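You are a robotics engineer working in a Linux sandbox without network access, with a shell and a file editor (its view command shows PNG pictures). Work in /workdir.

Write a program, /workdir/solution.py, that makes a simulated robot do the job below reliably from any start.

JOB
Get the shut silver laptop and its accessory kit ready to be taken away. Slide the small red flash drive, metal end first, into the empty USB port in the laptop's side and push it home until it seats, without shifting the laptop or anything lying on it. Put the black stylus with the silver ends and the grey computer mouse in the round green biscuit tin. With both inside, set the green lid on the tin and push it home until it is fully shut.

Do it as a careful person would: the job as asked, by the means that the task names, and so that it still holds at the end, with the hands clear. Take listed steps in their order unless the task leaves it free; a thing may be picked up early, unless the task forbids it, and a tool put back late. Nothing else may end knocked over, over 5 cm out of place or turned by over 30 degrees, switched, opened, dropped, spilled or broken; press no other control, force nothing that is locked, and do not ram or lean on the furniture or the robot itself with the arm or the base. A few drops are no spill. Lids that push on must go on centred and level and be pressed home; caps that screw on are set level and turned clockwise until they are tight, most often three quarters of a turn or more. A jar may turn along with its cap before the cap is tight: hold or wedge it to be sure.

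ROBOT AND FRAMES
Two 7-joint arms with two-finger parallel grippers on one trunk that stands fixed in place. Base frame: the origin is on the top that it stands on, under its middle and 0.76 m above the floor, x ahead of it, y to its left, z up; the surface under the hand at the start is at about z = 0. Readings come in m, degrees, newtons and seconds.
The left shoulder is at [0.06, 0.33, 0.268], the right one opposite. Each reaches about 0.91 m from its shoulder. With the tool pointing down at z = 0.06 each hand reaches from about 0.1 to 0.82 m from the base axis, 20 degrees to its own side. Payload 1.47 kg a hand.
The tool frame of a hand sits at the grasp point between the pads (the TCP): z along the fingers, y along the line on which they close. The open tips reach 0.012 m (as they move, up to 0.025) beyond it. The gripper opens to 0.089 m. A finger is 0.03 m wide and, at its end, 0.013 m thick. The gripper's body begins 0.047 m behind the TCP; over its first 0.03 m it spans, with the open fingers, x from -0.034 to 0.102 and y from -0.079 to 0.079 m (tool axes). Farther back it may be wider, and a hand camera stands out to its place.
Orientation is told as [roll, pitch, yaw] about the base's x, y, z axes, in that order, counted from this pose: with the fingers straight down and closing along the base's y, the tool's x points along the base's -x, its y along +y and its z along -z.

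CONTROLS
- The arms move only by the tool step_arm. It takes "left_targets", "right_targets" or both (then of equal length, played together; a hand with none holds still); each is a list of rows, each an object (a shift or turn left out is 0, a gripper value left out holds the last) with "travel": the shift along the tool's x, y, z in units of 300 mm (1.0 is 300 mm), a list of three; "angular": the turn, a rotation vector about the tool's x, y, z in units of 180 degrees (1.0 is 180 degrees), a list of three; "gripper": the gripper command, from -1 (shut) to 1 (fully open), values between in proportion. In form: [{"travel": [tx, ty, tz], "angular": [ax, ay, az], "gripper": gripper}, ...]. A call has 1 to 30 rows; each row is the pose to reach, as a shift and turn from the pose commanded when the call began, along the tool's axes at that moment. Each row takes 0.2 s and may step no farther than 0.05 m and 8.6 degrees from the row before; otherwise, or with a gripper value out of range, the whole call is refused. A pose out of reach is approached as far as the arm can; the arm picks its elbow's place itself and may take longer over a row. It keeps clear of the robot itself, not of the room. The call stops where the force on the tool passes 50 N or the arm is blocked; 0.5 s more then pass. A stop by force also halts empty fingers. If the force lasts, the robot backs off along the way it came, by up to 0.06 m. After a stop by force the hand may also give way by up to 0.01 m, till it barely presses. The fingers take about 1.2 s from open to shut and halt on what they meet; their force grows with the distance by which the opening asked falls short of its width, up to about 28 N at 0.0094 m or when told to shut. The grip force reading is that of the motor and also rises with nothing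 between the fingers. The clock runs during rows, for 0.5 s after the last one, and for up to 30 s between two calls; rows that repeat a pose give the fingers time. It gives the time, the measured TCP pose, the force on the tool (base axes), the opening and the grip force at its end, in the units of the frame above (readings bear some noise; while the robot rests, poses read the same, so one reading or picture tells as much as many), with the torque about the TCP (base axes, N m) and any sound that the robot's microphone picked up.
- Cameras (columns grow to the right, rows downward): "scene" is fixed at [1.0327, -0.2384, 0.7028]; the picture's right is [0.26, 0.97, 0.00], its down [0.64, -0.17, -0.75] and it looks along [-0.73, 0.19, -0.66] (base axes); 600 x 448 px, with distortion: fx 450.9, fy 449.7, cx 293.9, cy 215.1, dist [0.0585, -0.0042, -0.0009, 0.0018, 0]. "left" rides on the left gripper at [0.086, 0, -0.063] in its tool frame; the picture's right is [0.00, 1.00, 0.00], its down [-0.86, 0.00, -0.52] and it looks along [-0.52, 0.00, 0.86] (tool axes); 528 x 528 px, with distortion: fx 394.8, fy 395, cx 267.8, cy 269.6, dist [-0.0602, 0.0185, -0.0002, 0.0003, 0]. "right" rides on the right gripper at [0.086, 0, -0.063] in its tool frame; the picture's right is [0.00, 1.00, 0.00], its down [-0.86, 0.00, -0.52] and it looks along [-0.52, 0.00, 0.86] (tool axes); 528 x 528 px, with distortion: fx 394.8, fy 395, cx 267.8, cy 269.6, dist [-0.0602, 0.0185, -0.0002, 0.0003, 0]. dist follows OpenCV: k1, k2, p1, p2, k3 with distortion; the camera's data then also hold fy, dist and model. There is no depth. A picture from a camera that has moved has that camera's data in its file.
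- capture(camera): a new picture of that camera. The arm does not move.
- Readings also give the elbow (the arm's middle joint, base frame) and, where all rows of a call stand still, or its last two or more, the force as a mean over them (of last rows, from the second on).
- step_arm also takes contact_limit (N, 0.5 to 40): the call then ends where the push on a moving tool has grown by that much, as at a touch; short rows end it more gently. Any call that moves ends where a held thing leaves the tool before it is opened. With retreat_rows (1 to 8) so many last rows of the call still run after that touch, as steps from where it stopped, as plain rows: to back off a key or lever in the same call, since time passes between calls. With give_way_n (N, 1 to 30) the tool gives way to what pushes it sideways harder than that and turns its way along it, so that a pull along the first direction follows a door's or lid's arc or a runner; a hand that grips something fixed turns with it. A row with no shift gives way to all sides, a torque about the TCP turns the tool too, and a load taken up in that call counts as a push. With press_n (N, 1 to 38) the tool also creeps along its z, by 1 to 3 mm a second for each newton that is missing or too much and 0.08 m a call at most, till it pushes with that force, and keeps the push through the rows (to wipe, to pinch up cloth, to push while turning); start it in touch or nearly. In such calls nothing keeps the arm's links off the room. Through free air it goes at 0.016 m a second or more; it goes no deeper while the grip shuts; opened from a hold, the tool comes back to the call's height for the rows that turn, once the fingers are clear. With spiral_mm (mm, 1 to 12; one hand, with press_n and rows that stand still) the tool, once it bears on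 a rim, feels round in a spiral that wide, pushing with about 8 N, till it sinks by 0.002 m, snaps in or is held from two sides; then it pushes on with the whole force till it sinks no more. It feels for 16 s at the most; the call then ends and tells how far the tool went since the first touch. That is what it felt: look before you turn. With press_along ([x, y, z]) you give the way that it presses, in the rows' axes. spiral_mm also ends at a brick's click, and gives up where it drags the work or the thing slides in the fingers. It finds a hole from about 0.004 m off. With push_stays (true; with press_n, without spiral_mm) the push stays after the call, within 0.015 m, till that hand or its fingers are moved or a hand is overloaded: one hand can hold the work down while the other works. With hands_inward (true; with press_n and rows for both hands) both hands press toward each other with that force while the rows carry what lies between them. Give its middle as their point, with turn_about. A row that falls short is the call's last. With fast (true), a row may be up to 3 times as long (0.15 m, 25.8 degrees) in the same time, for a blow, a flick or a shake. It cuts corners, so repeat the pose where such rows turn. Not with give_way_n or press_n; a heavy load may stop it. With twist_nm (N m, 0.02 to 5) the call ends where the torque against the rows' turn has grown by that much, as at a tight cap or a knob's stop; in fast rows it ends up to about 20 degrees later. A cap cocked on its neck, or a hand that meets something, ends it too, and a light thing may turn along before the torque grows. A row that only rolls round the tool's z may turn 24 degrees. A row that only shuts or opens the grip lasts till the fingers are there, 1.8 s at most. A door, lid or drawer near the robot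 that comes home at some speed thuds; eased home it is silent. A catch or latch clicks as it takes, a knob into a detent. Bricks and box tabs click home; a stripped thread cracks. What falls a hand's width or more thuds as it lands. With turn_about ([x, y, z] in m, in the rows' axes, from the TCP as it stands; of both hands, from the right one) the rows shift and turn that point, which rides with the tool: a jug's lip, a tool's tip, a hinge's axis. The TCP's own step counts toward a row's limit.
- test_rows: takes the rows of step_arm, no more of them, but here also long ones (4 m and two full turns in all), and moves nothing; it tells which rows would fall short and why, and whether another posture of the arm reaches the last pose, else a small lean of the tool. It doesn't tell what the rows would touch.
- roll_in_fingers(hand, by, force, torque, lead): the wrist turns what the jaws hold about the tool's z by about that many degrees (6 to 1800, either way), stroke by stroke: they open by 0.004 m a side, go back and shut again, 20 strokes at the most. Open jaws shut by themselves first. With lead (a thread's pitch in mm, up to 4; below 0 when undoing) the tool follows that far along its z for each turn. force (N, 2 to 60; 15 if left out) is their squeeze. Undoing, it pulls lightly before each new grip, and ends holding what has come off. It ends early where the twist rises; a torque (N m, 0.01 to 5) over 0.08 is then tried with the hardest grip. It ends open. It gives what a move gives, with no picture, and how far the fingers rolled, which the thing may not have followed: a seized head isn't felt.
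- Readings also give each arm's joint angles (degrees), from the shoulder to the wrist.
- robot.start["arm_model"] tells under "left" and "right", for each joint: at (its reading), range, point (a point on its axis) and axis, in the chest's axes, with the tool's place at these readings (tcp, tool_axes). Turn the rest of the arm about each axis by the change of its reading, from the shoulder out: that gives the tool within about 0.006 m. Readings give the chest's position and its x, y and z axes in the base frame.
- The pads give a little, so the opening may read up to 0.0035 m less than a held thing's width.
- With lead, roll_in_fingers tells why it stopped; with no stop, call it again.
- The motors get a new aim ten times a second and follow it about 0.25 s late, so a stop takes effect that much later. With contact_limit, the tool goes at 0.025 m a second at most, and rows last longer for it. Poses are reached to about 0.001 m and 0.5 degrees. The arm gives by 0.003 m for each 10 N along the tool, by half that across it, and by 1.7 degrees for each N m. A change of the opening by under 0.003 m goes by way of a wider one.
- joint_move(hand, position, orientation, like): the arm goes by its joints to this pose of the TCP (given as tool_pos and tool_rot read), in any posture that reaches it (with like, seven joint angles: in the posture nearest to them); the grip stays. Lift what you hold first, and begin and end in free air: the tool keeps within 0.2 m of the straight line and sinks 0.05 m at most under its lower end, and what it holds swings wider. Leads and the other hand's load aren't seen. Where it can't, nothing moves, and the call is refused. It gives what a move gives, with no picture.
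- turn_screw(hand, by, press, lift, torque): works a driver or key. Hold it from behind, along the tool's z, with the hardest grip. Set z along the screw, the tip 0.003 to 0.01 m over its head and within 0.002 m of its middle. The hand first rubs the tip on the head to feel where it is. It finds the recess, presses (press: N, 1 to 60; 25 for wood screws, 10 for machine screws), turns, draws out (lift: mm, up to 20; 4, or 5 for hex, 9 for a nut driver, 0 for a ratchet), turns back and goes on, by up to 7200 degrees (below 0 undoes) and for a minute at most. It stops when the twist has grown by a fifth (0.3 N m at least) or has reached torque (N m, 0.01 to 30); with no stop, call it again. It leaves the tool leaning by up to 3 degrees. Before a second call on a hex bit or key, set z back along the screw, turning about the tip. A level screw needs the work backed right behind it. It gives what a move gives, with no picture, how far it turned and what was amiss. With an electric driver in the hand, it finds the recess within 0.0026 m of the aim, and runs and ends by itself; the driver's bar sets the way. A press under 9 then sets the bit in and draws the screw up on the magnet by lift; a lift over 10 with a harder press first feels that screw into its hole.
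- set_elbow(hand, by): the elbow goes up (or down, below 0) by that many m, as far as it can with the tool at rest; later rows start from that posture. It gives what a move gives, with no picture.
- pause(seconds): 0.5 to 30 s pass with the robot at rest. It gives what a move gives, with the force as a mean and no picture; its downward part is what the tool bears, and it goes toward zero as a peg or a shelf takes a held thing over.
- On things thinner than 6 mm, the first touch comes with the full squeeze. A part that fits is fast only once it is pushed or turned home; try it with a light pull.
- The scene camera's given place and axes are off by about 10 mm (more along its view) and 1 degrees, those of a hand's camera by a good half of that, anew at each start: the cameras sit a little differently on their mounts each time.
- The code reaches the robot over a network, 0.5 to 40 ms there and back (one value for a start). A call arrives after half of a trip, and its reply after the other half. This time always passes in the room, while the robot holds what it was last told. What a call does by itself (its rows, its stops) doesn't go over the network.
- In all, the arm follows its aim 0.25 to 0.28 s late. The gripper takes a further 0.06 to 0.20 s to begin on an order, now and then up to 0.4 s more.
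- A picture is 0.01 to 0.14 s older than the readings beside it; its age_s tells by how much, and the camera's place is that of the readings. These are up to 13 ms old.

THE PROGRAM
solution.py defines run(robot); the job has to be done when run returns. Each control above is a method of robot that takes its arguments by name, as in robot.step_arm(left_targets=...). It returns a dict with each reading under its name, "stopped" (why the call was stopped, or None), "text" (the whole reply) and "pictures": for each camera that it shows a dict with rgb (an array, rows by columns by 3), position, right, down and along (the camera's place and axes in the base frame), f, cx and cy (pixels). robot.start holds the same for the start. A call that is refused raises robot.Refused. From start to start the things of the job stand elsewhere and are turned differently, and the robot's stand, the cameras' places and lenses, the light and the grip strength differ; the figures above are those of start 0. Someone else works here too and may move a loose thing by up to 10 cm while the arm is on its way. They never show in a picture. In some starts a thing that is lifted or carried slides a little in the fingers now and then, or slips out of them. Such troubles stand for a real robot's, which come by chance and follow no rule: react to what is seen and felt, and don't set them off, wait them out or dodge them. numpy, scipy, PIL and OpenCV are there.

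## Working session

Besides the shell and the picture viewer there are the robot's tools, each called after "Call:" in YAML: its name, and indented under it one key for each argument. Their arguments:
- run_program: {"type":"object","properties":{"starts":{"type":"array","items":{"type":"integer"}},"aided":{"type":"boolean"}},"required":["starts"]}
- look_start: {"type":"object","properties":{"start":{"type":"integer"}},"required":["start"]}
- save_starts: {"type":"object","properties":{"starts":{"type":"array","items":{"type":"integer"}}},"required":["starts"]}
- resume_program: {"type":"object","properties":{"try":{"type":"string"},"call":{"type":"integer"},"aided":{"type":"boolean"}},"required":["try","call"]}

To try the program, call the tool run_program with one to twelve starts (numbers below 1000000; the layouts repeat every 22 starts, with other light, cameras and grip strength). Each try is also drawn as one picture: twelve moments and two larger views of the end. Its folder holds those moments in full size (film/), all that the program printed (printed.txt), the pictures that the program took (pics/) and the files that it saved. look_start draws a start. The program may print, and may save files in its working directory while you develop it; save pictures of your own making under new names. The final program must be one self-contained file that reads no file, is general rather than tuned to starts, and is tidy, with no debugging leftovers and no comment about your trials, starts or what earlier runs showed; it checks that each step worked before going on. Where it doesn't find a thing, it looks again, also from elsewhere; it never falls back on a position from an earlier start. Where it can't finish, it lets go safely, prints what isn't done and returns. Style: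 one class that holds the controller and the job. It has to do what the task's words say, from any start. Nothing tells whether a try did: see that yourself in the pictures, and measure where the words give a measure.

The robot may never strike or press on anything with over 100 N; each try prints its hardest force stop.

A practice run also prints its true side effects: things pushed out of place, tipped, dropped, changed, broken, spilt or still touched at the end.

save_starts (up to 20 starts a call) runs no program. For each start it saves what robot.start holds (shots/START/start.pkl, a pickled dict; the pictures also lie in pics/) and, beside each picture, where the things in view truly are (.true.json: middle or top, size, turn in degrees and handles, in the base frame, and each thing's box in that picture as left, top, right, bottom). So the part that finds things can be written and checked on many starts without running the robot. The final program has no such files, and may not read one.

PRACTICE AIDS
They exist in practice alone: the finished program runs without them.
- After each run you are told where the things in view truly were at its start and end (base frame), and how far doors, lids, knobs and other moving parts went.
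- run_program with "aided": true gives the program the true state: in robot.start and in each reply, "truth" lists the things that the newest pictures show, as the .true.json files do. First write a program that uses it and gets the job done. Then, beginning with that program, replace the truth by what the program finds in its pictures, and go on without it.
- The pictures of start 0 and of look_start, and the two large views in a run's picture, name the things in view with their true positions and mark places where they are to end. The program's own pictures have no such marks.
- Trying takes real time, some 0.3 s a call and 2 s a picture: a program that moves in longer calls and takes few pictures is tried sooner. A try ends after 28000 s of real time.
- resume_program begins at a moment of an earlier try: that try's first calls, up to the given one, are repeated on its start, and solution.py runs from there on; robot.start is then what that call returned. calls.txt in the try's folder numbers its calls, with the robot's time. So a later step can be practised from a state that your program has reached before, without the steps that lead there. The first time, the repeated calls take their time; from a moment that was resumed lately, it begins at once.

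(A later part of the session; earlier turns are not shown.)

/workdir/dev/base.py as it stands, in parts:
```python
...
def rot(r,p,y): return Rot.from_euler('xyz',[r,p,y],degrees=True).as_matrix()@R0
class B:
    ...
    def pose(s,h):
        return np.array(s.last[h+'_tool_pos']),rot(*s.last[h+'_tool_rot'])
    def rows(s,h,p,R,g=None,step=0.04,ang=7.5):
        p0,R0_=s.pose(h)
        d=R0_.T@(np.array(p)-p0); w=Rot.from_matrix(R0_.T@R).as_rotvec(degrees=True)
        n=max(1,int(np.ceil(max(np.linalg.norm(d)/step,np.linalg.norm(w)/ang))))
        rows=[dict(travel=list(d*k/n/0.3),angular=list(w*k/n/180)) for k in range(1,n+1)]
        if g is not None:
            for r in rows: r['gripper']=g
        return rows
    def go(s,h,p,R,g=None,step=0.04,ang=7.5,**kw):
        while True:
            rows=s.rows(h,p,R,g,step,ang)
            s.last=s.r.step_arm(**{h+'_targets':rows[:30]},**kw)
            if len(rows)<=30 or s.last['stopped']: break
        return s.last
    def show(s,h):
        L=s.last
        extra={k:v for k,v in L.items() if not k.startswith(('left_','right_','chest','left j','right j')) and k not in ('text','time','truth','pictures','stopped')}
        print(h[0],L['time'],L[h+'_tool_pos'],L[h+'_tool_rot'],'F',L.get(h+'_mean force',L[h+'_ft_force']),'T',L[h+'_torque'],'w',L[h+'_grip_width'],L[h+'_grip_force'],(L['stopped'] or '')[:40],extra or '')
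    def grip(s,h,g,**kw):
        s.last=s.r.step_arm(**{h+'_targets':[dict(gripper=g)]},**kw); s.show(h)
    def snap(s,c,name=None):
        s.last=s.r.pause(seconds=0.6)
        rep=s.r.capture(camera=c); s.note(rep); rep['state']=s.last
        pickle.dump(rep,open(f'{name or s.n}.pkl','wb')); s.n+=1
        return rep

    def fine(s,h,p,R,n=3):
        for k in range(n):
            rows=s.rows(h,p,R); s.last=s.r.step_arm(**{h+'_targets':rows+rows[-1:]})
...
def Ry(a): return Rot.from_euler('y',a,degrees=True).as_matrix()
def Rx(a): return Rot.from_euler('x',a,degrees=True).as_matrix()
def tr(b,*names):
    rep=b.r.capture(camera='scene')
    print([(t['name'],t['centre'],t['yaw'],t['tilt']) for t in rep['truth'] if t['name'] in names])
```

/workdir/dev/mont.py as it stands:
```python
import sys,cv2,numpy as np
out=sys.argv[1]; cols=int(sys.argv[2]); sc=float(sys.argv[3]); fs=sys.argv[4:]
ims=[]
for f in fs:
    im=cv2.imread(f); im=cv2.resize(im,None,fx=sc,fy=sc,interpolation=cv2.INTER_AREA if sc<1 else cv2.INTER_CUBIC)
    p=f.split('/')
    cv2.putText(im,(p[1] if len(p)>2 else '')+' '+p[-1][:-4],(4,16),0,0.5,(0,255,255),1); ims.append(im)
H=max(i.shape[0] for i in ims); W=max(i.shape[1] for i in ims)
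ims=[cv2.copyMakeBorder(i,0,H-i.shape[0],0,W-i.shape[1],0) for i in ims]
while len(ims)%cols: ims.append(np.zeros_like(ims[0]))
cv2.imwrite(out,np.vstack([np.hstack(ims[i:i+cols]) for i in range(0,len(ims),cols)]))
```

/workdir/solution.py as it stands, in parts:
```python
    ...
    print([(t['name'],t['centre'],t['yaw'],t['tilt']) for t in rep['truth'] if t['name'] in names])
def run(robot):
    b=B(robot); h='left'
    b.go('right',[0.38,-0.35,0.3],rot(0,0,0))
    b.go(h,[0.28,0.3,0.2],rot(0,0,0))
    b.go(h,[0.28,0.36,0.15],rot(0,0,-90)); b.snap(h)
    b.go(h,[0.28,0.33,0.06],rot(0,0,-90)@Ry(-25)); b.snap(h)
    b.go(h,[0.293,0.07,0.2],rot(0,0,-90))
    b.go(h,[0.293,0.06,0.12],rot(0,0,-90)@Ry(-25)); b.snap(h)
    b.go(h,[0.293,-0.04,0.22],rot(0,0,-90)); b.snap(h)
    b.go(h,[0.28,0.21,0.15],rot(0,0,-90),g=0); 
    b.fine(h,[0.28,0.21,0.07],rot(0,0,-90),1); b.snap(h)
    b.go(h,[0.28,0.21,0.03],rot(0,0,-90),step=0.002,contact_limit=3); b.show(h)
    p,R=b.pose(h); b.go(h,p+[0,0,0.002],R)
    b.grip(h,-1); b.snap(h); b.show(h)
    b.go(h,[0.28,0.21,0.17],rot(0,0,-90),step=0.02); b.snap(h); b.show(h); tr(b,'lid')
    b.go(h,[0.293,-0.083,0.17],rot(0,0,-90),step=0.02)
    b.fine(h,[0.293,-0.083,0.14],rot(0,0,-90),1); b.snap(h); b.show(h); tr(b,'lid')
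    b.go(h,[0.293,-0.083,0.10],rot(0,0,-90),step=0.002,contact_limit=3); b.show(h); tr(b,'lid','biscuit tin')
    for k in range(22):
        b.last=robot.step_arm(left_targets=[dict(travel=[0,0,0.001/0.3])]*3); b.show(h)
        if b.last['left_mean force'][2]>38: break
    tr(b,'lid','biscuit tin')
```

Call:
run_program:
  starts: [0]
  aided: true

```text
start 0: the program ran to its end; ended at 77 s after 67 calls; force stops 0; side effects: none; picture: runs/008_start0/film.png
truly, at the start (base frame, m): stylus middle [0.601, -0.249, 0.005], turned -160.0 degrees; tin top [0.293, -0.083, 0.004], turned -11.0 degrees; computer mouse middle [0.079, -0.16, 0.019], turned 124.0 degrees; biscuit tin middle [0.293, -0.083, 0.043], turned -11.0 degrees; kitchen scale tare button middle [0.503, 0.035, 0.06], slid to -0.0 (shut 0.0, open 0.002); kitchen scale middle [0.589, 0.09, 0.053], turned -90.0 degrees; laptop lid middle [0.548, 0.05, 0.014], turned to -0.0 degrees (shut 0.0, open 105.0); notebook middle [0.59, 0.09, 0.037], turned 0.0 degrees; laptop middle [0.55, 0.05, 0.007], turned -85.0 degrees; notebook middle [0.59, 0.09, 0.025], turned 0.0 degrees; lid middle [0.28, 0.21, 0.017], turned -90.0 degrees; flash drive middle [0.486, -0.22, 0.004], turned -90.0 degrees; memory card middle [0.342, -0.415, 0.001], turned -20.0 degrees; memory card middle [0.625, -0.102, 0.009], turned 5.0 degrees; mug middle [0.48, -0.51, 0.053], turned 115.0 degrees; stylus stand middle [0.575, -0.41, 0.025], turned -90.0 degrees
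truly, at the end (base frame, m): stylus middle [0.601, -0.249, 0.005], turned -160.0 degrees; tin top [0.293, -0.083, 0.004], turned -11.0 degrees; computer mouse middle [0.079, -0.16, 0.019], turned 124.0 degrees; biscuit tin middle [0.293, -0.083, 0.043], turned -11.0 degrees; kitchen scale tare button middle [0.503, 0.035, 0.06], slid to -0.0 (shut 0.0, open 0.002); flash drive middle [0.486, -0.22, 0.004], turned -90.0 degrees; laptop lid middle [0.548, 0.05, 0.014], turned to -0.0 degrees (shut 0.0, open 105.0); lid middle [0.28, 0.21, 0.017], turned -90.0 degrees; memory card middle [0.342, -0.415, 0.001], turned -20.0 degrees; laptop middle [0.55, 0.05, 0.007], turned -85.0 degrees; mug middle [0.48, -0.51, 0.053], turned 115.0 degrees; memory card middle [0.625, -0.102, 0.009], turned 5.0 degrees; kitchen scale middle [0.589, 0.09, 0.053], turned -90.0 degrees; notebook middle [0.59, 0.09, 0.037], turned 0.0 degrees; notebook middle [0.59, 0.09, 0.025], turned 0.0 degrees; stylus stand middle [0.575, -0.41, 0.025], turned -90.0 degrees
truly, parts that move: kitchen scale tare button slides from 0 (shut) to 2 (open) mm: -0 at the start, -0 to -0 on the way, -0 at the end; laptop lid turns from 0 (shut) to 105 (open) degrees: -0 at the start, -0 to -0 on the way, -0 at the end
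1] F [0.13, 0.05, -0.13] T [0.0, 0.03, -0.01] w 0.0001 20.2  
l 54.2 [0.2928, -0.0834, 0.0973] [-0.1, 0.0, -90.1] F [0.34, -0.29, -0.02] T [-0.02, 0.01, -0.01] w 0.0001 19.7  
l 55.3 [0.2929, -0.0832, 0.0964] [-0.1, 0.0, -90.1] F [-0.04, 0.04, -0.03] T [-0.01, 0.02, -0.02] w 0.0001 19.7  
l 56.4 [0.2927, -0.0833, 0.0954] [-0.1, 0.0, -90.1] F [-0.01, -0.01, 0.01] T [0.02, -0.01, -0.03] w 0.0001 19.4  
l 57.6 [0.2938, -0.0837, 0.0943] [-0.1, 0.0, -90.1] F [0.32, 0.07, 0.32] T [0.02, 0.01, 0.02] w 0.0001 20.1  
l 58.7 [0.2939, -0.0836, 0.093] [-0.1, 0.0, -90.1] F [0.01, -0.1, 0.02] T [0.01, 0.0, -0.02] w 0.0001 20.0  
l 59.8 [0.2929, -0.0833, 0.0921] [-0.1, 0.0, -90.1] F [0.04, 0.13, 0.28] T [0.0, 0.05, 0.02] w 0.0001 19.8  
l 60.9 [0.2926, -0.0834, 0.091] [-0.1, 0.0, -90.1] F [-0.15, -0.05, -0.17] T [0.03, -0.03, -0.02] w 0.0001 19.7  
l 62.0 [0.2926, -0.0834, 0.091] [-0.1, 0.0, -90.1] F [0.11, 0.14, 0.23] T [0.01, 0.0, 0.01] w 0.0001 19.9  
l 63.1 [0.293, -0.0834, 0.0898] [-0.1, 0.0, -90.1] F [-0.31, -0.03, 0.05] T [0.01, 0.0, 0.04] w 0.0001 20.1  
l 64.2 [0.2931, -0.0836, 0.0888] [-0.1, 0.0, -90.1] F [-0.36, -0.12, 0.09] T [-0.03, -0.04, -0.01] w 0.0001 20.0  
l 65.3 [0.294, -0.0837, 0.0876] [-0.1, 0.0, -90.1] F [-0.23, 0.07, 0.32] T [0.0, 0.01, 0.0] w 0.0001 19.6  
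l 66.5 [0.293, -0.0835, 0.0865] [-0.1, 0.0, -90.1] F [-0.13, -0.07, -0.06] T [0.0, -0.02, -0.01] w 0.0001 19.8  
l 67.6 [0.2927, -0.0835, 0.0857] [-0.1, 0.0, -90.1] F [-0.06, -0.11, 0.01] T [0.01, 0.02, -0.01] w 0.0001 19.8  
l 68.7 [0.2939, -0.0839, 0.0844] [-0.1, 0.0, -90.1] F [-0.12, 0.24, 0.03] T [0.0, 0.0, 0.03] w 0.0001 19.7  
l 69.8 [0.2937, -0.0837, 0.0835] [-0.1, 0.0, -90.1] F [0.03, -0.07, -0.06] T [-0.02, 0.01, 0.03] w 0.0001 19.9  
l 70.9 [0.2928, -0.0833, 0.0824] [-0.1, 0.0, -90.1] F [0.05, 0.05, -0.24] T [0.02, -0.02, -0.01] w 0.0001 19.5  
l 72.0 [0.2937, -0.0839, 0.0814] [-0.1, 0.0, -90.1] F [0.04, 0.23, -0.24] T [0.01, -0.03, 0.01] w 0.0001 19.8  
l 73.2 [0.2937, -0.0838, 0.0802] [-0.1, 0.0, -90.1] F [0.03, -0.41, 0.14] T [0.02, -0.05, 0.03] w 0.0001 19.3  
l 74.3 [0.2934, -0.084, 0.0794] [-0.1, 0.0, -90.1] F [0.36, 0.15, 0.13] T [0.0, -0.02, 0.0] w 0.0001 19.2  
l 75.4 [0.2936, -0.0838, 0.0781] [-0.1, 0.0, -90.1] F [-0.19, -0.17, -0.3] T [0.02, -0.02, 0.0] w 0.0001 19.6  
l 76.5 [0.2937, -0.0838, 0.0781] [-0.1, 0.0, -90.1] F [-0.51, -0.16, -0.08] T [-0.02, -0.01, -0.01] w 0.0001 19.7  
[('biscuit tin', [0.293, -0.083, 0.043], -11.0, 0), ('lid', [0.28, 0.21, 0.017], -90.0, 0)]
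```

```bash
cd /workdir; head -16 runs/008_start0/printed.txt | cut -c1-150; P=runs/008_start0/pics; python3 dev/mont.py dev/m.png 4 0.9 $(ls $P/0*_left.png | tail -8)
```

```text
l 35.0 [0.2726, 0.1983, 0.0821] [0.0, 2.0, -88.0] F [0.3, 0.7, 0.3] T [-0.01, 0.03, 0.03] w 0.0443 0.0  {'left hand out of reach, approached as far as
l 37.2 [0.2722, 0.1978, 0.0847] [0.0, 2.1, -87.7] F [-0.17, 0.04, 0.25] T [0.02, 0.02, -0.03] w 0.0001 19.7  
l 38.4 [0.2722, 0.1978, 0.0847] [0.0, 2.1, -87.7] F [-0.11, 0.07, 0.01] T [-0.01, -0.02, 0.01] w 0.0001 19.5  
l 41.0 [0.2799, 0.21, 0.1705] [0.1, 0.1, -89.8] F [0.01, 0.2, -0.15] T [-0.01, 0.0, 0.01] w 0.0001 19.6  
[('lid', [0.28, 0.21, 0.017], -90.0, 0)]
l 47.4 [0.2928, -0.0827, 0.1399] [-0.1, -0.3, -89.8] F [0.23, -0.06, 0.3] T [0.03, 0.02, -0.02] w 0.0001 19.8  
[('lid', [0.28, 0.21, 0.017], -90.0, 0)]
l 52.0 [0.2931, -0.0832, 0.0995] [-0.1, 0.0, -90.1] F [-0.2, 0.0, -0.3] T [0.02, 0.02, 0.02] w 0.0001 20.0  
[('biscuit tin', [0.293, -0.083, 0.043], -11.0, 0), ('lid', [0.28, 0.21, 0.017], -90.0, 0)]
l 53.1 [0.2929, -0.0834, 0.0984] [-0.1, 0.0, -90.1] F [0.13, 0.05, -0.13] T [0.0, 0.03, -0.01] w 0.0001 20.2  
l 54.2 [0.2928, -0.0834, 0.0973] [-0.1, 0.0, -90.1] F [0.34, -0.29, -0.02] T [-0.02, 0.01, -0.01] w 0.0001 19.7  
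l 55.3 [0.2929, -0.0832, 0.0964] [-0.1, 0.0, -90.1] F [-0.04, 0.04, -0.03] T [-0.01, 0.02, -0.02] w 0.0001 19.7  
l 56.4 [0.2927, -0.0833, 0.0954] [-0.1, 0.0, -90.1] F [-0.01, -0.01, 0.01] T [0.02, -0.01, -0.03] w 0.0001 19.4  
l 57.6 [0.2938, -0.0837, 0.0943] [-0.1, 0.0, -90.1] F [0.32, 0.07, 0.32] T [0.02, 0.01, 0.02] w 0.0001 20.1  
l 58.7 [0.2939, -0.0836, 0.093] [-0.1, 0.0, -90.1] F [0.01, -0.1, 0.02] T [0.01, 0.0, -0.02] w 0.0001 20.0  
l 59.8 [0.2929, -0.0833, 0.0921] [-0.1, 0.0, -90.1] F [0.04, 0.13, 0.28] T [0.0, 0.05, 0.02] w 0.0001 19.8  
```

View /workdir/dev/m.png

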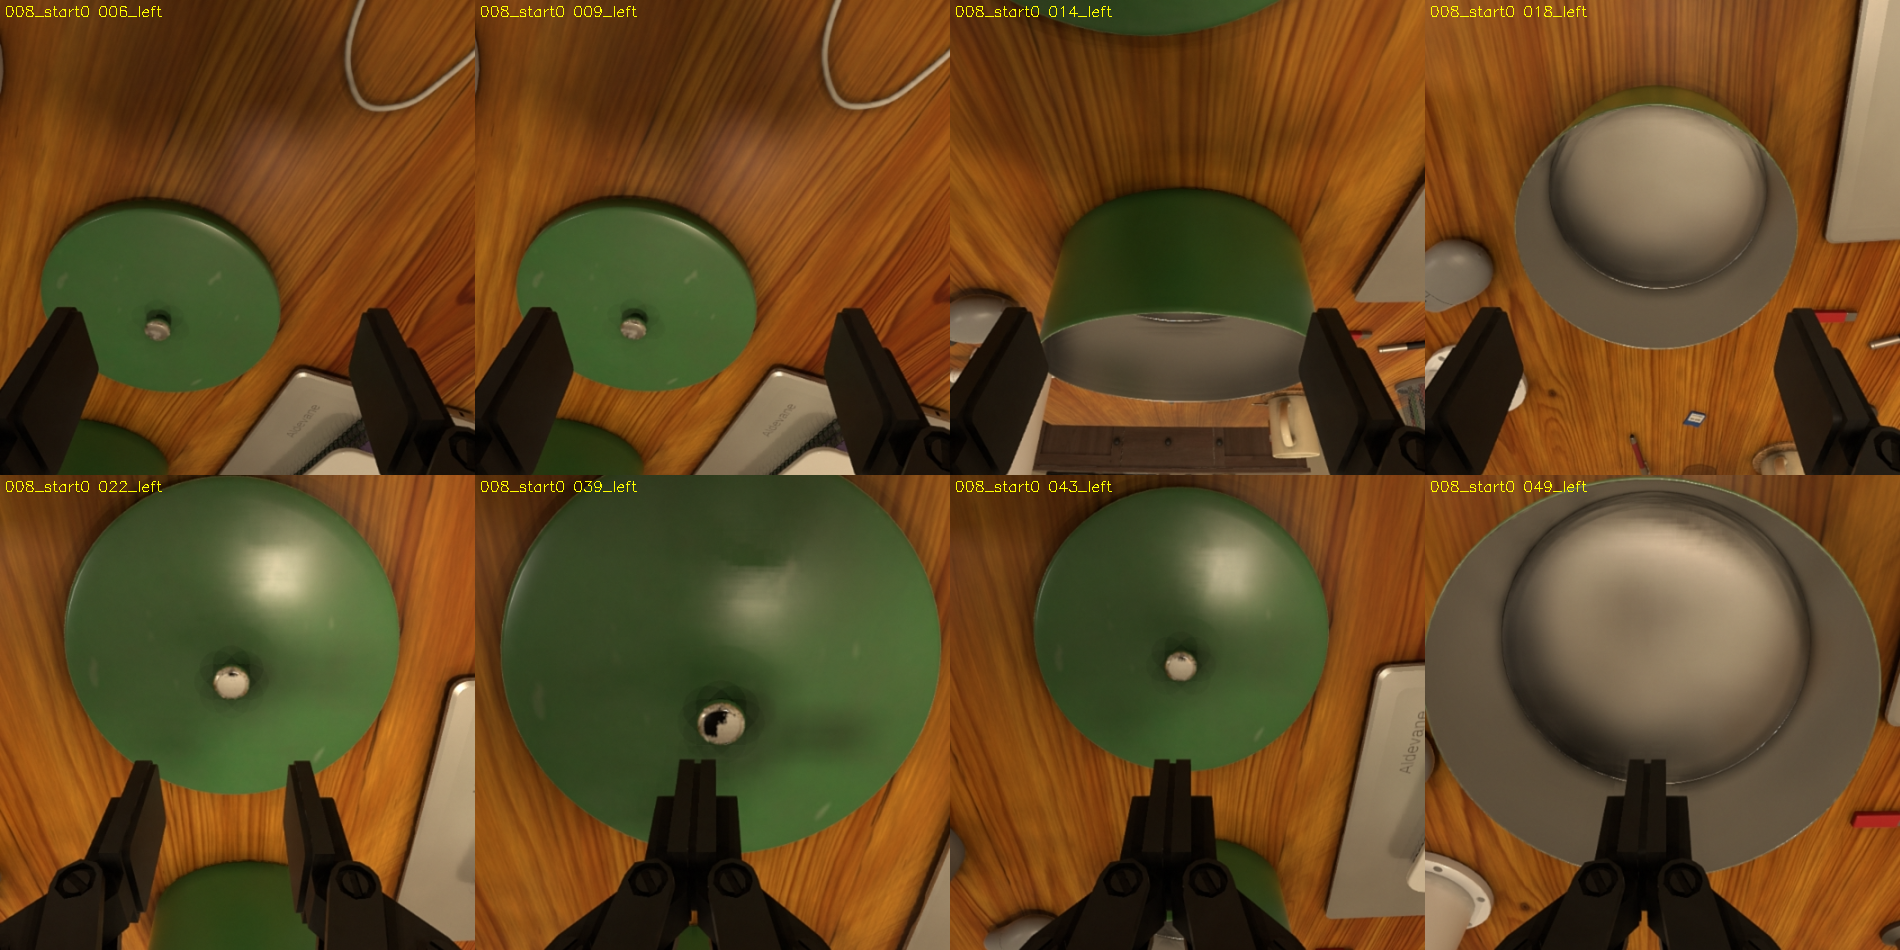

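```bash
cd /workdir; head -1 runs/008_start0/printed.txt | cut -c120-500; cat > dev/truth.py <<'EOF'
import json
def truth(s):
    T={}
    for c in ['scene','left','right']:
        for t in json.load(open(f'/workdir/shots/{s}/pics/000_{c}.true.json'))['things']:
            if t['name']=='stylus' and t['yaw']==-82: continue
            T.setdefault(t['name'],t)
    return T
EOF
python3 - <<'EOF'
import sys; sys.path.insert(0,'/workdir/dev')
from truth import truth
L=[(s,truth(s)['computer mouse']['centre'][:2],truth(s)['computer mouse']['yaw']) for s in (0,2,3,6,7,8,9,10,11,12,13,14,15,17,18,21)]
open('/workdir/dev/e7.py','w').write('L='+repr(L)+'''
def run(robot):
    b=B(robot)
    b.go('left',[0.35,0.4,0.3],rot(0,0,0)); b.go('right',[0.35,-0.45,0.3],rot(0,0,0))
    f=open('probe.txt','w')
    for s,c,yaw in L:
        line=f'{s} '
        for h in ('right','left'):
            for flip in (90,-90):
                line+=f' {h[0]}{flip:+d}:'
                for t in (0,30):
                    rep=robot.test_rows(**{h+'_targets':b.rows(h,c+[0.022],rot(0,0,yaw+flip)@Ry(t),step=4,ang=360)})
                    x=rep['text']; print(s,h,flip,t,x,file=f)
                    line+='A' if 'another posture' in x and 'no other' not in x else 'l' if 'lean' in x else '-' if 'short' in x else 'Y'
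        print(line)
''')
EOF
cat dev/base.py dev/e7.py > solution.py
```

```text
 of reach, approached as far as the arm can': 'row 3 (row 3: joint 2, 7 at its end (1 is at the shoulder); short by 0.003 m and 0.0 degrees)'}
```

Call:
run_program:
  starts: [0]

```text
start 0: the program ran to its end; ended at 7 s after 130 calls; force stops 0; side effects: none; picture: runs/009_start0/film.png
truly, at the start (base frame, m): stylus middle [0.601, -0.249, 0.005], turned -160.0 degrees; tin top [0.293, -0.083, 0.004], turned -11.0 degrees; computer mouse middle [0.079, -0.16, 0.019], turned 124.0 degrees; biscuit tin middle [0.293, -0.083, 0.043], turned -11.0 degrees; kitchen scale tare button middle [0.503, 0.035, 0.06], slid to -0.0 (shut 0.0, open 0.002); kitchen scale middle [0.589, 0.09, 0.053], turned -90.0 degrees; laptop lid middle [0.548, 0.05, 0.014], turned to -0.0 degrees (shut 0.0, open 105.0); notebook middle [0.59, 0.09, 0.037], turned 0.0 degrees; laptop middle [0.55, 0.05, 0.007], turned -85.0 degrees; notebook middle [0.59, 0.09, 0.025], turned 0.0 degrees; lid middle [0.28, 0.21, 0.017], turned -90.0 degrees; flash drive middle [0.486, -0.22, 0.004], turned -90.0 degrees; memory card middle [0.342, -0.415, 0.001], turned -20.0 degrees; memory card middle [0.625, -0.102, 0.009], turned 5.0 degrees; mug middle [0.48, -0.51, 0.053], turned 115.0 degrees; stylus stand middle [0.575, -0.41, 0.025], turned -90.0 degrees
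truly, at the end (base frame, m): stylus middle [0.601, -0.249, 0.005], turned -160.0 degrees; tin top [0.293, -0.083, 0.004], turned -11.0 degrees; computer mouse middle [0.079, -0.16, 0.019], turned 124.0 degrees; biscuit tin middle [0.293, -0.083, 0.043], turned -11.0 degrees; mug middle [0.48, -0.51, 0.053], turned 115.0 degrees; memory card middle [0.342, -0.415, 0.001], turned -20.0 degrees; stylus middle [0.262, -0.51, 0.005], turned -82.0 degrees; charging plug middle [0.45, 0.476, 0.004], turned 180.0 degrees; charging cord middle [0.373, 0.534, 0.002]; coaster middle [0.487, -0.526, 0.003], turned -90.0 degrees; lid middle [0.28, 0.21, 0.017], turned -90.0 degrees; stylus stand middle [0.575, -0.41, 0.025], turned -90.0 degrees; teaspoon middle [0.5, -0.605, 0.007], turned -6.0 degrees; pencil middle [0.669, -0.444, 0.089], turned -9.0 degrees; power bank middle [0.315, 0.67, 0.012], turned -90.0 degrees; flash drive middle [0.486, -0.22, 0.004], turned -90.0 degrees
truly, parts that move: kitchen scale tare button slides from 0 (shut) to 2 (open) mm: -0 at the start, -0 to -0 on the way, -0 at the end; laptop lid turns from 0 (shut) to 105 (open) degrees: -0 at the start, -0 to -0 on the way, -0 at the end
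0  r+90:-- r-90:AA l+90:A- l-90:YY
2  r+90:A- r-90:-A l+90:A- l-90:-Y
3  r+90:-- r-90:-Y l+90:A- l-90:YY
6  r+90:-Y r-90:A- l+90:-Y l-90:A-
7  r+90:-- r-90:-- l+90:-- l-90:--
8  r+90:-Y r-90:A- l+90:-Y l-90:A-
9  r+90:A- r-90:-A l+90:A- l-90:-A
10  r+90:A- r-90:AA l+90:A- l-90:YY
11  r+90:AA r-90:AA l+90:YY l-90:YY
12  r+90:YY r-90:A- l+90:-- l-90:--
13  r+90:A- r-90:-Y l+90:A- l-90:-Y
14  r+90:-- r-90:-Y l+90:-- l-90:-Y
15  r+90:-A r-90:A- l+90:-A l-90:A-
17  r+90:-A r-90:A- l+90:-Y l-90:--
18  r+90:A- r-90:AY l+90:A- l-90:YY
21  r+90:A- r-90:A- l+90:Y- l-90:A-
```

```bash
cd /workdir; sed -n '1,8p;33,40p' runs/009_start0/probe.txt | cut -c1-330
```

```text
0 right 90 0 right hand would fall short: row 1 (row 1: the arm would meet the robot's body; short by 0.226 m and 68.0 degrees; no clear posture reaches the last pose from here; it does with the tool turned by [12.0, 8.0, 0.0] degrees about the base axes)
0 right 90 30 right hand would fall short: row 1 (row 1: the arm would meet the robot's body; short by 0.241 m and 72.0 degrees; no clear posture reaches the last pose from here; it does with the tool turned by [-2.0, -14.0, -5.0] degrees about the base axes)
0 right -90 0 right hand would fall short: row 1 (row 1: the arm would meet the robot's body; short by 0.294 m and 21.0 degrees; another posture of the arm reaches the last pose)
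0 right -90 30 right hand would fall short: row 1 (row 1: the arm would meet the robot's body; short by 0.243 m and 22.0 degrees; another posture of the arm reaches the last pose)
0 left 90 0 left hand would fall short: row 1 (row 1: joint 1, 7 at its end (1 is at the shoulder); short by 0.115 m and 24.0 degrees; another posture of the arm reaches the last pose)
0 left 90 30 left hand would fall short: row 1 (row 1: joint 1, 7 at its end (1 is at the shoulder); short by 0.203 m and 44.0 degrees; no clear posture reaches the last pose from here; it does with the tool turned by [-2.0, -14.0, -5.0] degrees about the base axes)
0 left -90 0 every row is in reach
0 left -90 30 every row is in reach
7 right 90 0 right hand would fall short: row 1 (row 1: joint 2, 7 at its end (1 is at the shoulder); short by 0.295 m and 97.0 degrees; no clear posture reaches the last pose from here; it does with the tool turned by [-28.0, 10.0, 0.0] degrees about the base axes)
7 right 90 30 right hand would fall short: row 1 (row 1: the arm would meet the robot's body; short by 0.272 m and 90.0 degrees; no clear posture reaches the last pose from here; it does with the tool turned by [-5.0, -14.0, 0.0] degrees about the base axes)
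7 right -90 0 right hand would fall short: row 1 (row 1: the arm would meet the robot's body; short by 0.32 m and 13.0 degrees; no clear posture reaches the last pose from here; it does with the tool turned by [-28.0, 10.0, 0.0] degrees about the base axes)
7 right -90 30 right hand would fall short: row 1 (row 1: the arm would meet the robot's body; short by 0.29 m and 21.0 degrees; no clear posture reaches the last pose from here)
7 left 90 0 left hand would fall short: row 1 (row 1: the arm would meet the other arm; short by 0.032 m and 7.0 degrees; no clear posture reaches the last pose from here)
7 left 90 30 left hand would fall short: row 1 (row 1: the arm would meet the robot's body; short by 0.164 m and 36.0 degrees; no clear posture reaches the last pose from here; it does with the tool turned by [-25.0, -14.0, -11.0] degrees about the base axes)
7 left -90 0 left hand would fall short: row 1 (row 1: the arm would meet the other arm; short by 0.034 m and 1.0 degrees; no clear posture reaches the last pose from here)
7 left -90 30 left hand would fall short: row 1 (row 1: the arm would meet the robot's body; short by 0.036 m and 2.0 degrees; no clear posture reaches the last pose from here)
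```

```bash
cd /workdir; cat > dev/e6.py <<'EOF'
def run(robot):
    b=B(robot); h='left'
    b.last=robot.joint_move(hand='right',position=[0.1,-0.7,0.3],orientation=[0,0,90],like=[-85,-10,0,110,0,80,0]); print(b.last['right_joint angles'])
    b.go('left',[0.35,0.3,0.3],rot(0,0,0),g=0.75)
    for c,yaw in (([0.032,-0.205],70),([0.142,-0.203],71),([0.058,-0.186],-30),([0.198,-0.255],-29)):
      for flip in (90,-90):
        for dy in (0,-20,20):
            line=f'{c} {flip} {dy}: '
            for t in (-10,0,15,30):
              for r in (-12,0,12):
                x=robot.test_rows(**{h+'_targets':b.rows(h,c+[0.024],rot(0,0,yaw+flip+dy)@Ry(t)@Rx(r),step=4,ang=360)})['text']
                line+='A' if 'another posture' in x else '-' if 'short' in x else 'Y'
              line+=' '
            print(line)
            if c[0]>0.04: break
    R=rot(0,0,20)
    b.go(h,[0.28,0.21,0.15],R,g=0); 
    b.fine(h,[0.28,0.21,0.07],R,1); b.snap(h)
    b.go(h,[0.28,0.21,0.03],R,step=0.002,contact_limit=3); b.show(h)
    p,_=b.pose(h); b.go(h,[0.28,0.21,p[2]+0.002],R)
    b.grip(h,-1); b.snap(h); b.show(h)
    b.go(h,[0.28,0.21,0.17],R,step=0.02); b.snap(h); b.show(h); tr(b,'lid')
    b.go(h,[0.293,-0.083,0.17],R,step=0.02)
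    b.fine(h,[0.293,-0.083,0.14],R,1); b.snap(h); b.show(h); tr(b,'lid')
    b.go(h,[0.293,-0.083,0.10],R,step=0.002,contact_limit=3); b.show(h); tr(b,'lid','biscuit tin')
    for k in range(16):
        b.last=robot.step_arm(left_targets=[dict(travel=[0,0,0.0015/0.3])]*3); L=b.last
        print(L['left_tool_pos'],L['left_mean force'],L['left_torque'],L.get('heard',''))
        if b.last['left_mean force'][2]>38: break
    tr(b,'lid','biscuit tin')
EOF
cat dev/base.py dev/e6.py > solution.py
```

```text
(no output)
```

Call:
run_program:
  starts: [0]
  aided: true

```text
start 0: the program ran to its end; ended at 46 s after 181 calls; force stops 0; side effects: tin/cap is still touched; picture: runs/010_start0/film.png
truly, at the start (base frame, m): stylus middle [0.601, -0.249, 0.005], turned -160.0 degrees; tin top [0.293, -0.083, 0.004], turned -11.0 degrees; computer mouse middle [0.079, -0.16, 0.019], turned 124.0 degrees; biscuit tin middle [0.293, -0.083, 0.043], turned -11.0 degrees; kitchen scale tare button middle [0.503, 0.035, 0.06], slid to -0.0 (shut 0.0, open 0.002); kitchen scale middle [0.589, 0.09, 0.053], turned -90.0 degrees; laptop lid middle [0.548, 0.05, 0.014], turned to -0.0 degrees (shut 0.0, open 105.0); notebook middle [0.59, 0.09, 0.037], turned 0.0 degrees; laptop middle [0.55, 0.05, 0.007], turned -85.0 degrees; notebook middle [0.59, 0.09, 0.025], turned 0.0 degrees; lid middle [0.28, 0.21, 0.017], turned -90.0 degrees; flash drive middle [0.486, -0.22, 0.004], turned -90.0 degrees; memory card middle [0.342, -0.415, 0.001], turned -20.0 degrees; memory card middle [0.625, -0.102, 0.009], turned 5.0 degrees; mug middle [0.48, -0.51, 0.053], turned 115.0 degrees; stylus stand middle [0.575, -0.41, 0.025], turned -90.0 degrees
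truly, at the end (base frame, m): stylus middle [0.601, -0.249, 0.005], turned -160.0 degrees; computer mouse middle [0.079, -0.16, 0.019], turned 124.0 degrees; biscuit tin middle [0.294, -0.085, 0.042], turned -11.0 degrees; lid middle [0.294, -0.085, 0.088], turned -90.0 degrees; kitchen scale tare button middle [0.503, 0.035, 0.06], slid to -0.0 (shut 0.0, open 0.002); flash drive middle [0.486, -0.22, 0.004], turned -90.0 degrees; laptop lid middle [0.548, 0.05, 0.014], turned to -0.0 degrees (shut 0.0, open 105.0); laptop middle [0.55, 0.05, 0.007], turned -85.0 degrees; memory card middle [0.625, -0.102, 0.009], turned 5.0 degrees; kitchen scale middle [0.589, 0.09, 0.053], turned -90.0 degrees; notebook middle [0.59, 0.09, 0.037], turned 0.0 degrees; memory card middle [0.342, -0.415, 0.001], turned -20.0 degrees; notebook middle [0.59, 0.09, 0.025], turned 0.0 degrees; stylus middle [0.262, -0.51, 0.005], turned -82.0 degrees; stylus stand middle [0.575, -0.41, 0.025], turned -90.0 degrees
truly, parts that move: kitchen scale tare button slides from 0 (shut) to 2 (open) mm: -0 at the start, -0 to -0 on the way, -0 at the end; laptop lid turns from 0 (shut) to 105 (open) degrees: -0 at the start, -0 to -0 on the way, -0 at the end
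.203] 90 0: YY- YY- YY- YY- 
[0.142, -0.203] -90 0: -YY -YY -YY YYY 
[0.058, -0.186] 90 0: --- --- -YY YYA 
[0.058, -0.186] -90 0: AAA YA- Y-- --- 
[0.198, -0.255] 90 0: --- Y-- YYY YYY 
[0.198, -0.255] -90 0: AAA --A --- --- 
l 15.4 [0.2806, 0.2091, 0.0418] [-0.2, 0.2, 20.1] F [0.2, 0.3, 0.6] T [0.02, 0.0, 0.0] w 0.0447 0.2 stopped in row 16 (left hand): the force {'stopped in row 16 (left hand)': "the force on the tool changed by as much as was asked; the commanded pose now lies on the row's line, as far along as the tool got"}
l 17.6 [0.2803, 0.2106, 0.0437] [0.1, 0.0, 19.6] F [0.1, 0.13, 0.07] T [-0.19, -0.06, -0.08] w 0.0213 28.4  
l 18.7 [0.2803, 0.2105, 0.0437] [0.1, 0.0, 19.6] F [-0.23, 0.25, 0.89] T [-0.15, -0.07, -0.11] w 0.0213 28.4  
l 21.8 [0.2794, 0.2103, 0.1709] [-0.1, -0.2, 20.1] F [0.03, -0.16, -1.43] T [0.0, 0.0, 0.02] w 0.0213 27.5  
[('lid', [0.279, 0.21, 0.144], -90.0, 0)]
l 27.4 [0.2932, -0.0825, 0.1391] [0.3, 0.2, 20.1] F [-0.01, -0.04, -1.12] T [-0.06, 0.02, 0.01] w 0.0213 27.8  
[('lid', [0.292, -0.082, 0.112], -90.0, 0)]
l 30.8 [0.2935, -0.0831, 0.116] [0.1, 0.0, 19.8] F [0.8, 1.1, 1.1] T [-0.05, 0.04, -0.02] w 0.0213 27.6 stopped in row 14 (left hand): the force {'stopped in row 14 (left hand)': "the force on the tool changed by as much as was asked; the commanded pose now lies on the row's line, as far along as the tool got"}
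[('biscuit tin', [0.293, -0.083, 0.043], -11.0, 0), ('lid', [0.293, -0.083, 0.089], -90.0, 0)]
[0.2936, -0.0833, 0.1159] [0.08, 0.26, 2.06] [-0.01, 0.02, -0.03] 
[0.2937, -0.0834, 0.1158] [-0.66, 1.15, 4.74] [0.0, 0.03, -0.02] 
[0.2936, -0.0831, 0.1146] [-1.63, 2.61, 7.34] [0.05, 0.03, 0.02] snap
[0.2937, -0.0831, 0.1146] [-2.0, 3.64, 9.26] [0.06, 0.08, 0.01] 
[0.2937, -0.0832, 0.1146] [-2.96, 5.69, 13.69] [0.11, 0.08, -0.05] 
[0.2937, -0.0833, 0.1146] [-4.41, 7.77, 17.76] [0.16, 0.1, 0.0] 
[0.2938, -0.0834, 0.1146] [-2.97, 7.83, 19.31] [0.18, 0.07, 0.0] 
[0.2938, -0.0835, 0.1145] [-4.76, 9.76, 23.1] [0.2, 0.08, 0.03] 
[0.2937, -0.0836, 0.1149] [-5.11, 10.9, 25.71] [0.21, 0.1, 0.03] 
[0.2937, -0.0837, 0.1149] [-5.93, 10.26, 28.19] [0.27, 0.16, 0.04] 
[0.2938, -0.0838, 0.1148] [-6.74, 11.87, 31.19] [0.24, 0.17, 0.02] 
[0.2939, -0.084, 0.1148] [-7.37, 13.12, 33.01] [0.24, 0.17, 0.0] 
[0.2941, -0.0841, 0.1147] [-8.39, 15.11, 37.39] [0.26, 0.21, 0.0] 
[0.2942, -0.0843, 0.1146] [-8.55, 15.81, 39.2] [0.32, 0.24, 0.01] 
[('biscuit tin', [0.294, -0.085, 0.042], -11.0, 0), ('lid', [0.294, -0.085, 0.088], -90.0, 0)]
```

```bash
cd /workdir; head -20 runs/010_start0/printed.txt | cut -c1-130; P=runs/010_start0/pics; python3 dev/mont.py dev/m.png 4 0.8 $(ls $P/*_left.png | tail -3) $(ls $P/*_scene.png | tail -1)
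```

```text
[-82.5, -20.8, -1.3, 125.8, -0.4, 74.9, 6.4]
[0.032, -0.205] 90 0: --- --- Y-- AY- 
[0.032, -0.205] 90 -20: Y-- Y-- YY- YYY 
[0.032, -0.205] 90 20: --- --- --- --- 
[0.032, -0.205] -90 0: --Y --- --- --- 
[0.032, -0.205] -90 -20: YYY --Y --- --- 
[0.032, -0.205] -90 20: --- --- --- --- 
[0.142, -0.203] 90 0: YY- YY- YY- YY- 
[0.142, -0.203] -90 0: -YY -YY -YY YYY 
[0.058, -0.186] 90 0: --- --- -YY YYA 
[0.058, -0.186] -90 0: AAA YA- Y-- --- 
[0.198, -0.255] 90 0: --- Y-- YYY YYY 
[0.198, -0.255] -90 0: AAA --A --- --- 
l 15.4 [0.2806, 0.2091, 0.0418] [-0.2, 0.2, 20.1] F [0.2, 0.3, 0.6] T [0.02, 0.0, 0.0] w 0.0447 0.2 stopped in row 16 (left hand):
l 17.6 [0.2803, 0.2106, 0.0437] [0.1, 0.0, 19.6] F [0.1, 0.13, 0.07] T [-0.19, -0.06, -0.08] w 0.0213 28.4  
l 18.7 [0.2803, 0.2105, 0.0437] [0.1, 0.0, 19.6] F [-0.23, 0.25, 0.89] T [-0.15, -0.07, -0.11] w 0.0213 28.4  
l 21.8 [0.2794, 0.2103, 0.1709] [-0.1, -0.2, 20.1] F [0.03, -0.16, -1.43] T [0.0, 0.0, 0.02] w 0.0213 27.5  
[('lid', [0.279, 0.21, 0.144], -90.0, 0)]
l 27.4 [0.2932, -0.0825, 0.1391] [0.3, 0.2, 20.1] F [-0.01, -0.04, -1.12] T [-0.06, 0.02, 0.01] w 0.0213 27.8  
[('lid', [0.292, -0.082, 0.112], -90.0, 0)]
```

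View /workdir/dev/m.png

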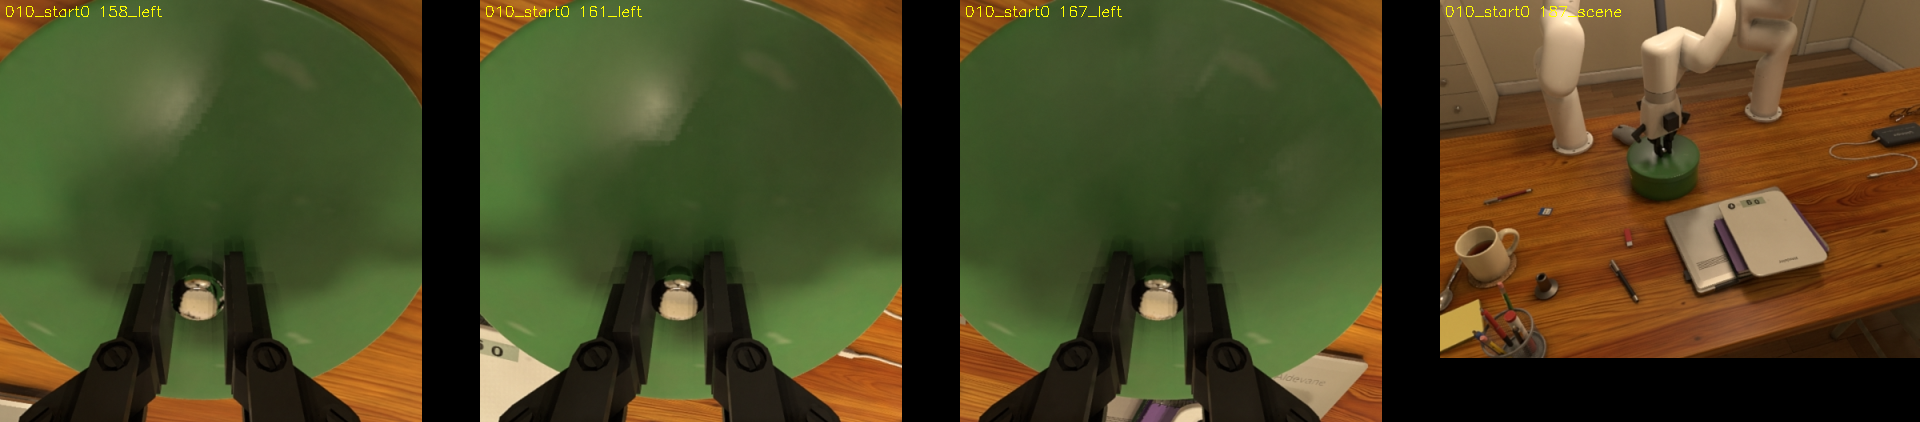

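```bash
cd /workdir; grep -n . runs/010_start0/calls.txt | sed -n '158,166p' | tr '\n' ';'; cat > dev/e8.py <<'EOF'
def run(robot):
    b=B(robot); h='left'; b.last=robot.pause(seconds=0.5)
    R=rot(0,0,20)
    for dx,dy in ((6,0),(0,4),(-4,0),(0,-3),(3,0),(0,2),(-2,0)):
        c=np.array([0.293+dx/1000,-0.083+dy/1000,0])
        b.go(h,c+[0,0,0.14],R); b.fine(h,c+[0,0,0.135],R,1)
        b.go(h,c+[0,0,0.118],R,step=0.001,contact_limit=3); L=b.last
        print(dx,dy,L['left_tool_pos'],L['left_ft_force'],L['left_torque'],L.get('heard','')); tr(b,'lid','biscuit tin')
EOF
cat dev/base.py dev/e8.py > solution.py
```

```text
158:158 21.8 s capture;159:159 21.8 s capture;160:160 25.4 s step_arm;161:161 26.3 s step_arm;162:162 27.4 s pause;163:163 27.4 s capture;164:164 27.4 s capture;165:165 30.8 s step_arm;166:166 30.8 s capture;
```

Call:
resume_program:
  try: "010_start0"
  call: 160
  aided: true

```text
start 0: the program ran to its end; ended at 59 s after 29 calls; force stops 0; side effects: tin/cap is still touched; picture: runs/011_start0/film.png
truly, at the start (base frame, m): stylus middle [0.601, -0.249, 0.005], turned -160.0 degrees; tin top [0.293, -0.083, 0.004], turned -11.0 degrees; computer mouse middle [0.079, -0.16, 0.019], turned 124.0 degrees; biscuit tin middle [0.293, -0.083, 0.043], turned -11.0 degrees; kitchen scale tare button middle [0.503, 0.035, 0.06], slid to -0.0 (shut 0.0, open 0.002); kitchen scale middle [0.589, 0.09, 0.053], turned -90.0 degrees; laptop lid middle [0.548, 0.05, 0.014], turned to -0.0 degrees (shut 0.0, open 105.0); notebook middle [0.59, 0.09, 0.037], turned 0.0 degrees; laptop middle [0.55, 0.05, 0.007], turned -85.0 degrees; notebook middle [0.59, 0.09, 0.025], turned 0.0 degrees; lid middle [0.28, 0.21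, 0.017], turned -90.0 degrees; flash drive middle [0.486, -0.22, 0.004], turned -90.0 degrees; memory card middle [0.342, -0.415, 0.001], turned -20.0 degrees; memory card middle [0.625, -0.102, 0.009], turned 5.0 degrees; mug middle [0.48, -0.51, 0.053], turned 115.0 degrees; stylus stand middle [0.575, -0.41, 0.025], turned -90.0 degrees
truly, at the end (base frame, m): stylus middle [0.601, -0.249, 0.005], turned -160.0 degrees; tin top [0.293, -0.081, 0.004], turned -11.0 degrees; computer mouse middle [0.079, -0.16, 0.019], turned 124.0 degrees; biscuit tin middle [0.293, -0.081, 0.043], turned -11.0 degrees; lid middle [0.292, -0.083, 0.1], turned -90.0 degrees; kitchen scale tare button middle [0.503, 0.035, 0.06], slid to -0.0 (shut 0.0, open 0.002); flash drive middle [0.486, -0.22, 0.004], turned -90.0 degrees; laptop lid middle [0.548, 0.05, 0.014], turned to -0.0 degrees (shut 0.0, open 105.0); laptop middle [0.55, 0.05, 0.007], turned -85.0 degrees; kitchen scale middle [0.589, 0.09, 0.053], turned -90.0 degrees; memory card middle [0.625, -0.102, 0.009], turned 5.0 degrees; notebook middle [0.59, 0.09, 0.037], turned 0.0 degrees; memory card middle [0.342, -0.415, 0.001], turned -20.0 degrees; notebook middle [0.59, 0.09, 0.025], turned 0.0 degrees; stylus middle [0.262, -0.51, 0.005], turned -82.0 degrees; stylus stand middle [0.575, -0.41, 0.025], turned -90.0 degrees
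truly, parts that move: kitchen scale tare button slides from 0 (shut) to 2 (open) mm: -0 at the start, -0 to -0 on the way, -0 at the end; laptop lid turns from 0 (shut) to 105 (open) degrees: -0 at the start, -0 to -0 on the way, -0 at the end
6 0 [0.2992, -0.0828, 0.1283] [1.1, -0.5, -1.1] [-0.04, -0.02, -0.01] 
[('biscuit tin', [0.293, -0.083, 0.043], -11.0, 0), ('lid', [0.299, -0.083, 0.101], -90.0, 1)]
0 4 [0.2921, -0.0792, 0.1286] [-1.0, -1.1, -0.5] [0.01, 0.0, 0.04] 
[('biscuit tin', [0.292, -0.082, 0.043], -11.0, 0), ('lid', [0.292, -0.079, 0.102], -90.0, 1)]
-4 0 [0.2887, -0.0829, 0.1271] [-0.2, 0.7, -0.9] [0.01, -0.01, -0.04] 
[('biscuit tin', [0.292, -0.082, 0.043], -11.0, 0), ('lid', [0.289, -0.083, 0.1], -90.0, 2)]
0 -3 [0.2934, -0.0861, 0.1285] [-0.7, 0.4, -0.4] [0.08, 0.01, 0.02] 
[('biscuit tin', [0.292, -0.082, 0.043], -11.0, 0), ('lid', [0.293, -0.086, 0.101], -90.0, 0)]
3 0 [0.2961, -0.0828, 0.128] [0.3, -0.1, -1.7] [-0.01, 0.02, -0.03] 
[('biscuit tin', [0.292, -0.082, 0.043], -11.0, 0), ('lid', [0.296, -0.083, 0.101], -90.0, 1)]
0 2 [0.2937, -0.0815, 0.1182] [-1.3, -0.2, -1.0] [-0.03, 0.0, 0.0] 
[('biscuit tin', [0.293, -0.082, 0.043], -11.0, 0), ('lid', [0.294, -0.082, 0.091], -90.0, 1)]
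-2 0 [0.2912, -0.0835, 0.1267] [0.1, 0.1, -0.1] [0.1, -0.05, 0.02] 
[('biscuit tin', [0.293, -0.081, 0.043], -11.0, 0), ('lid', [0.292, -0.083, 0.1], -90.0, 2)]
```

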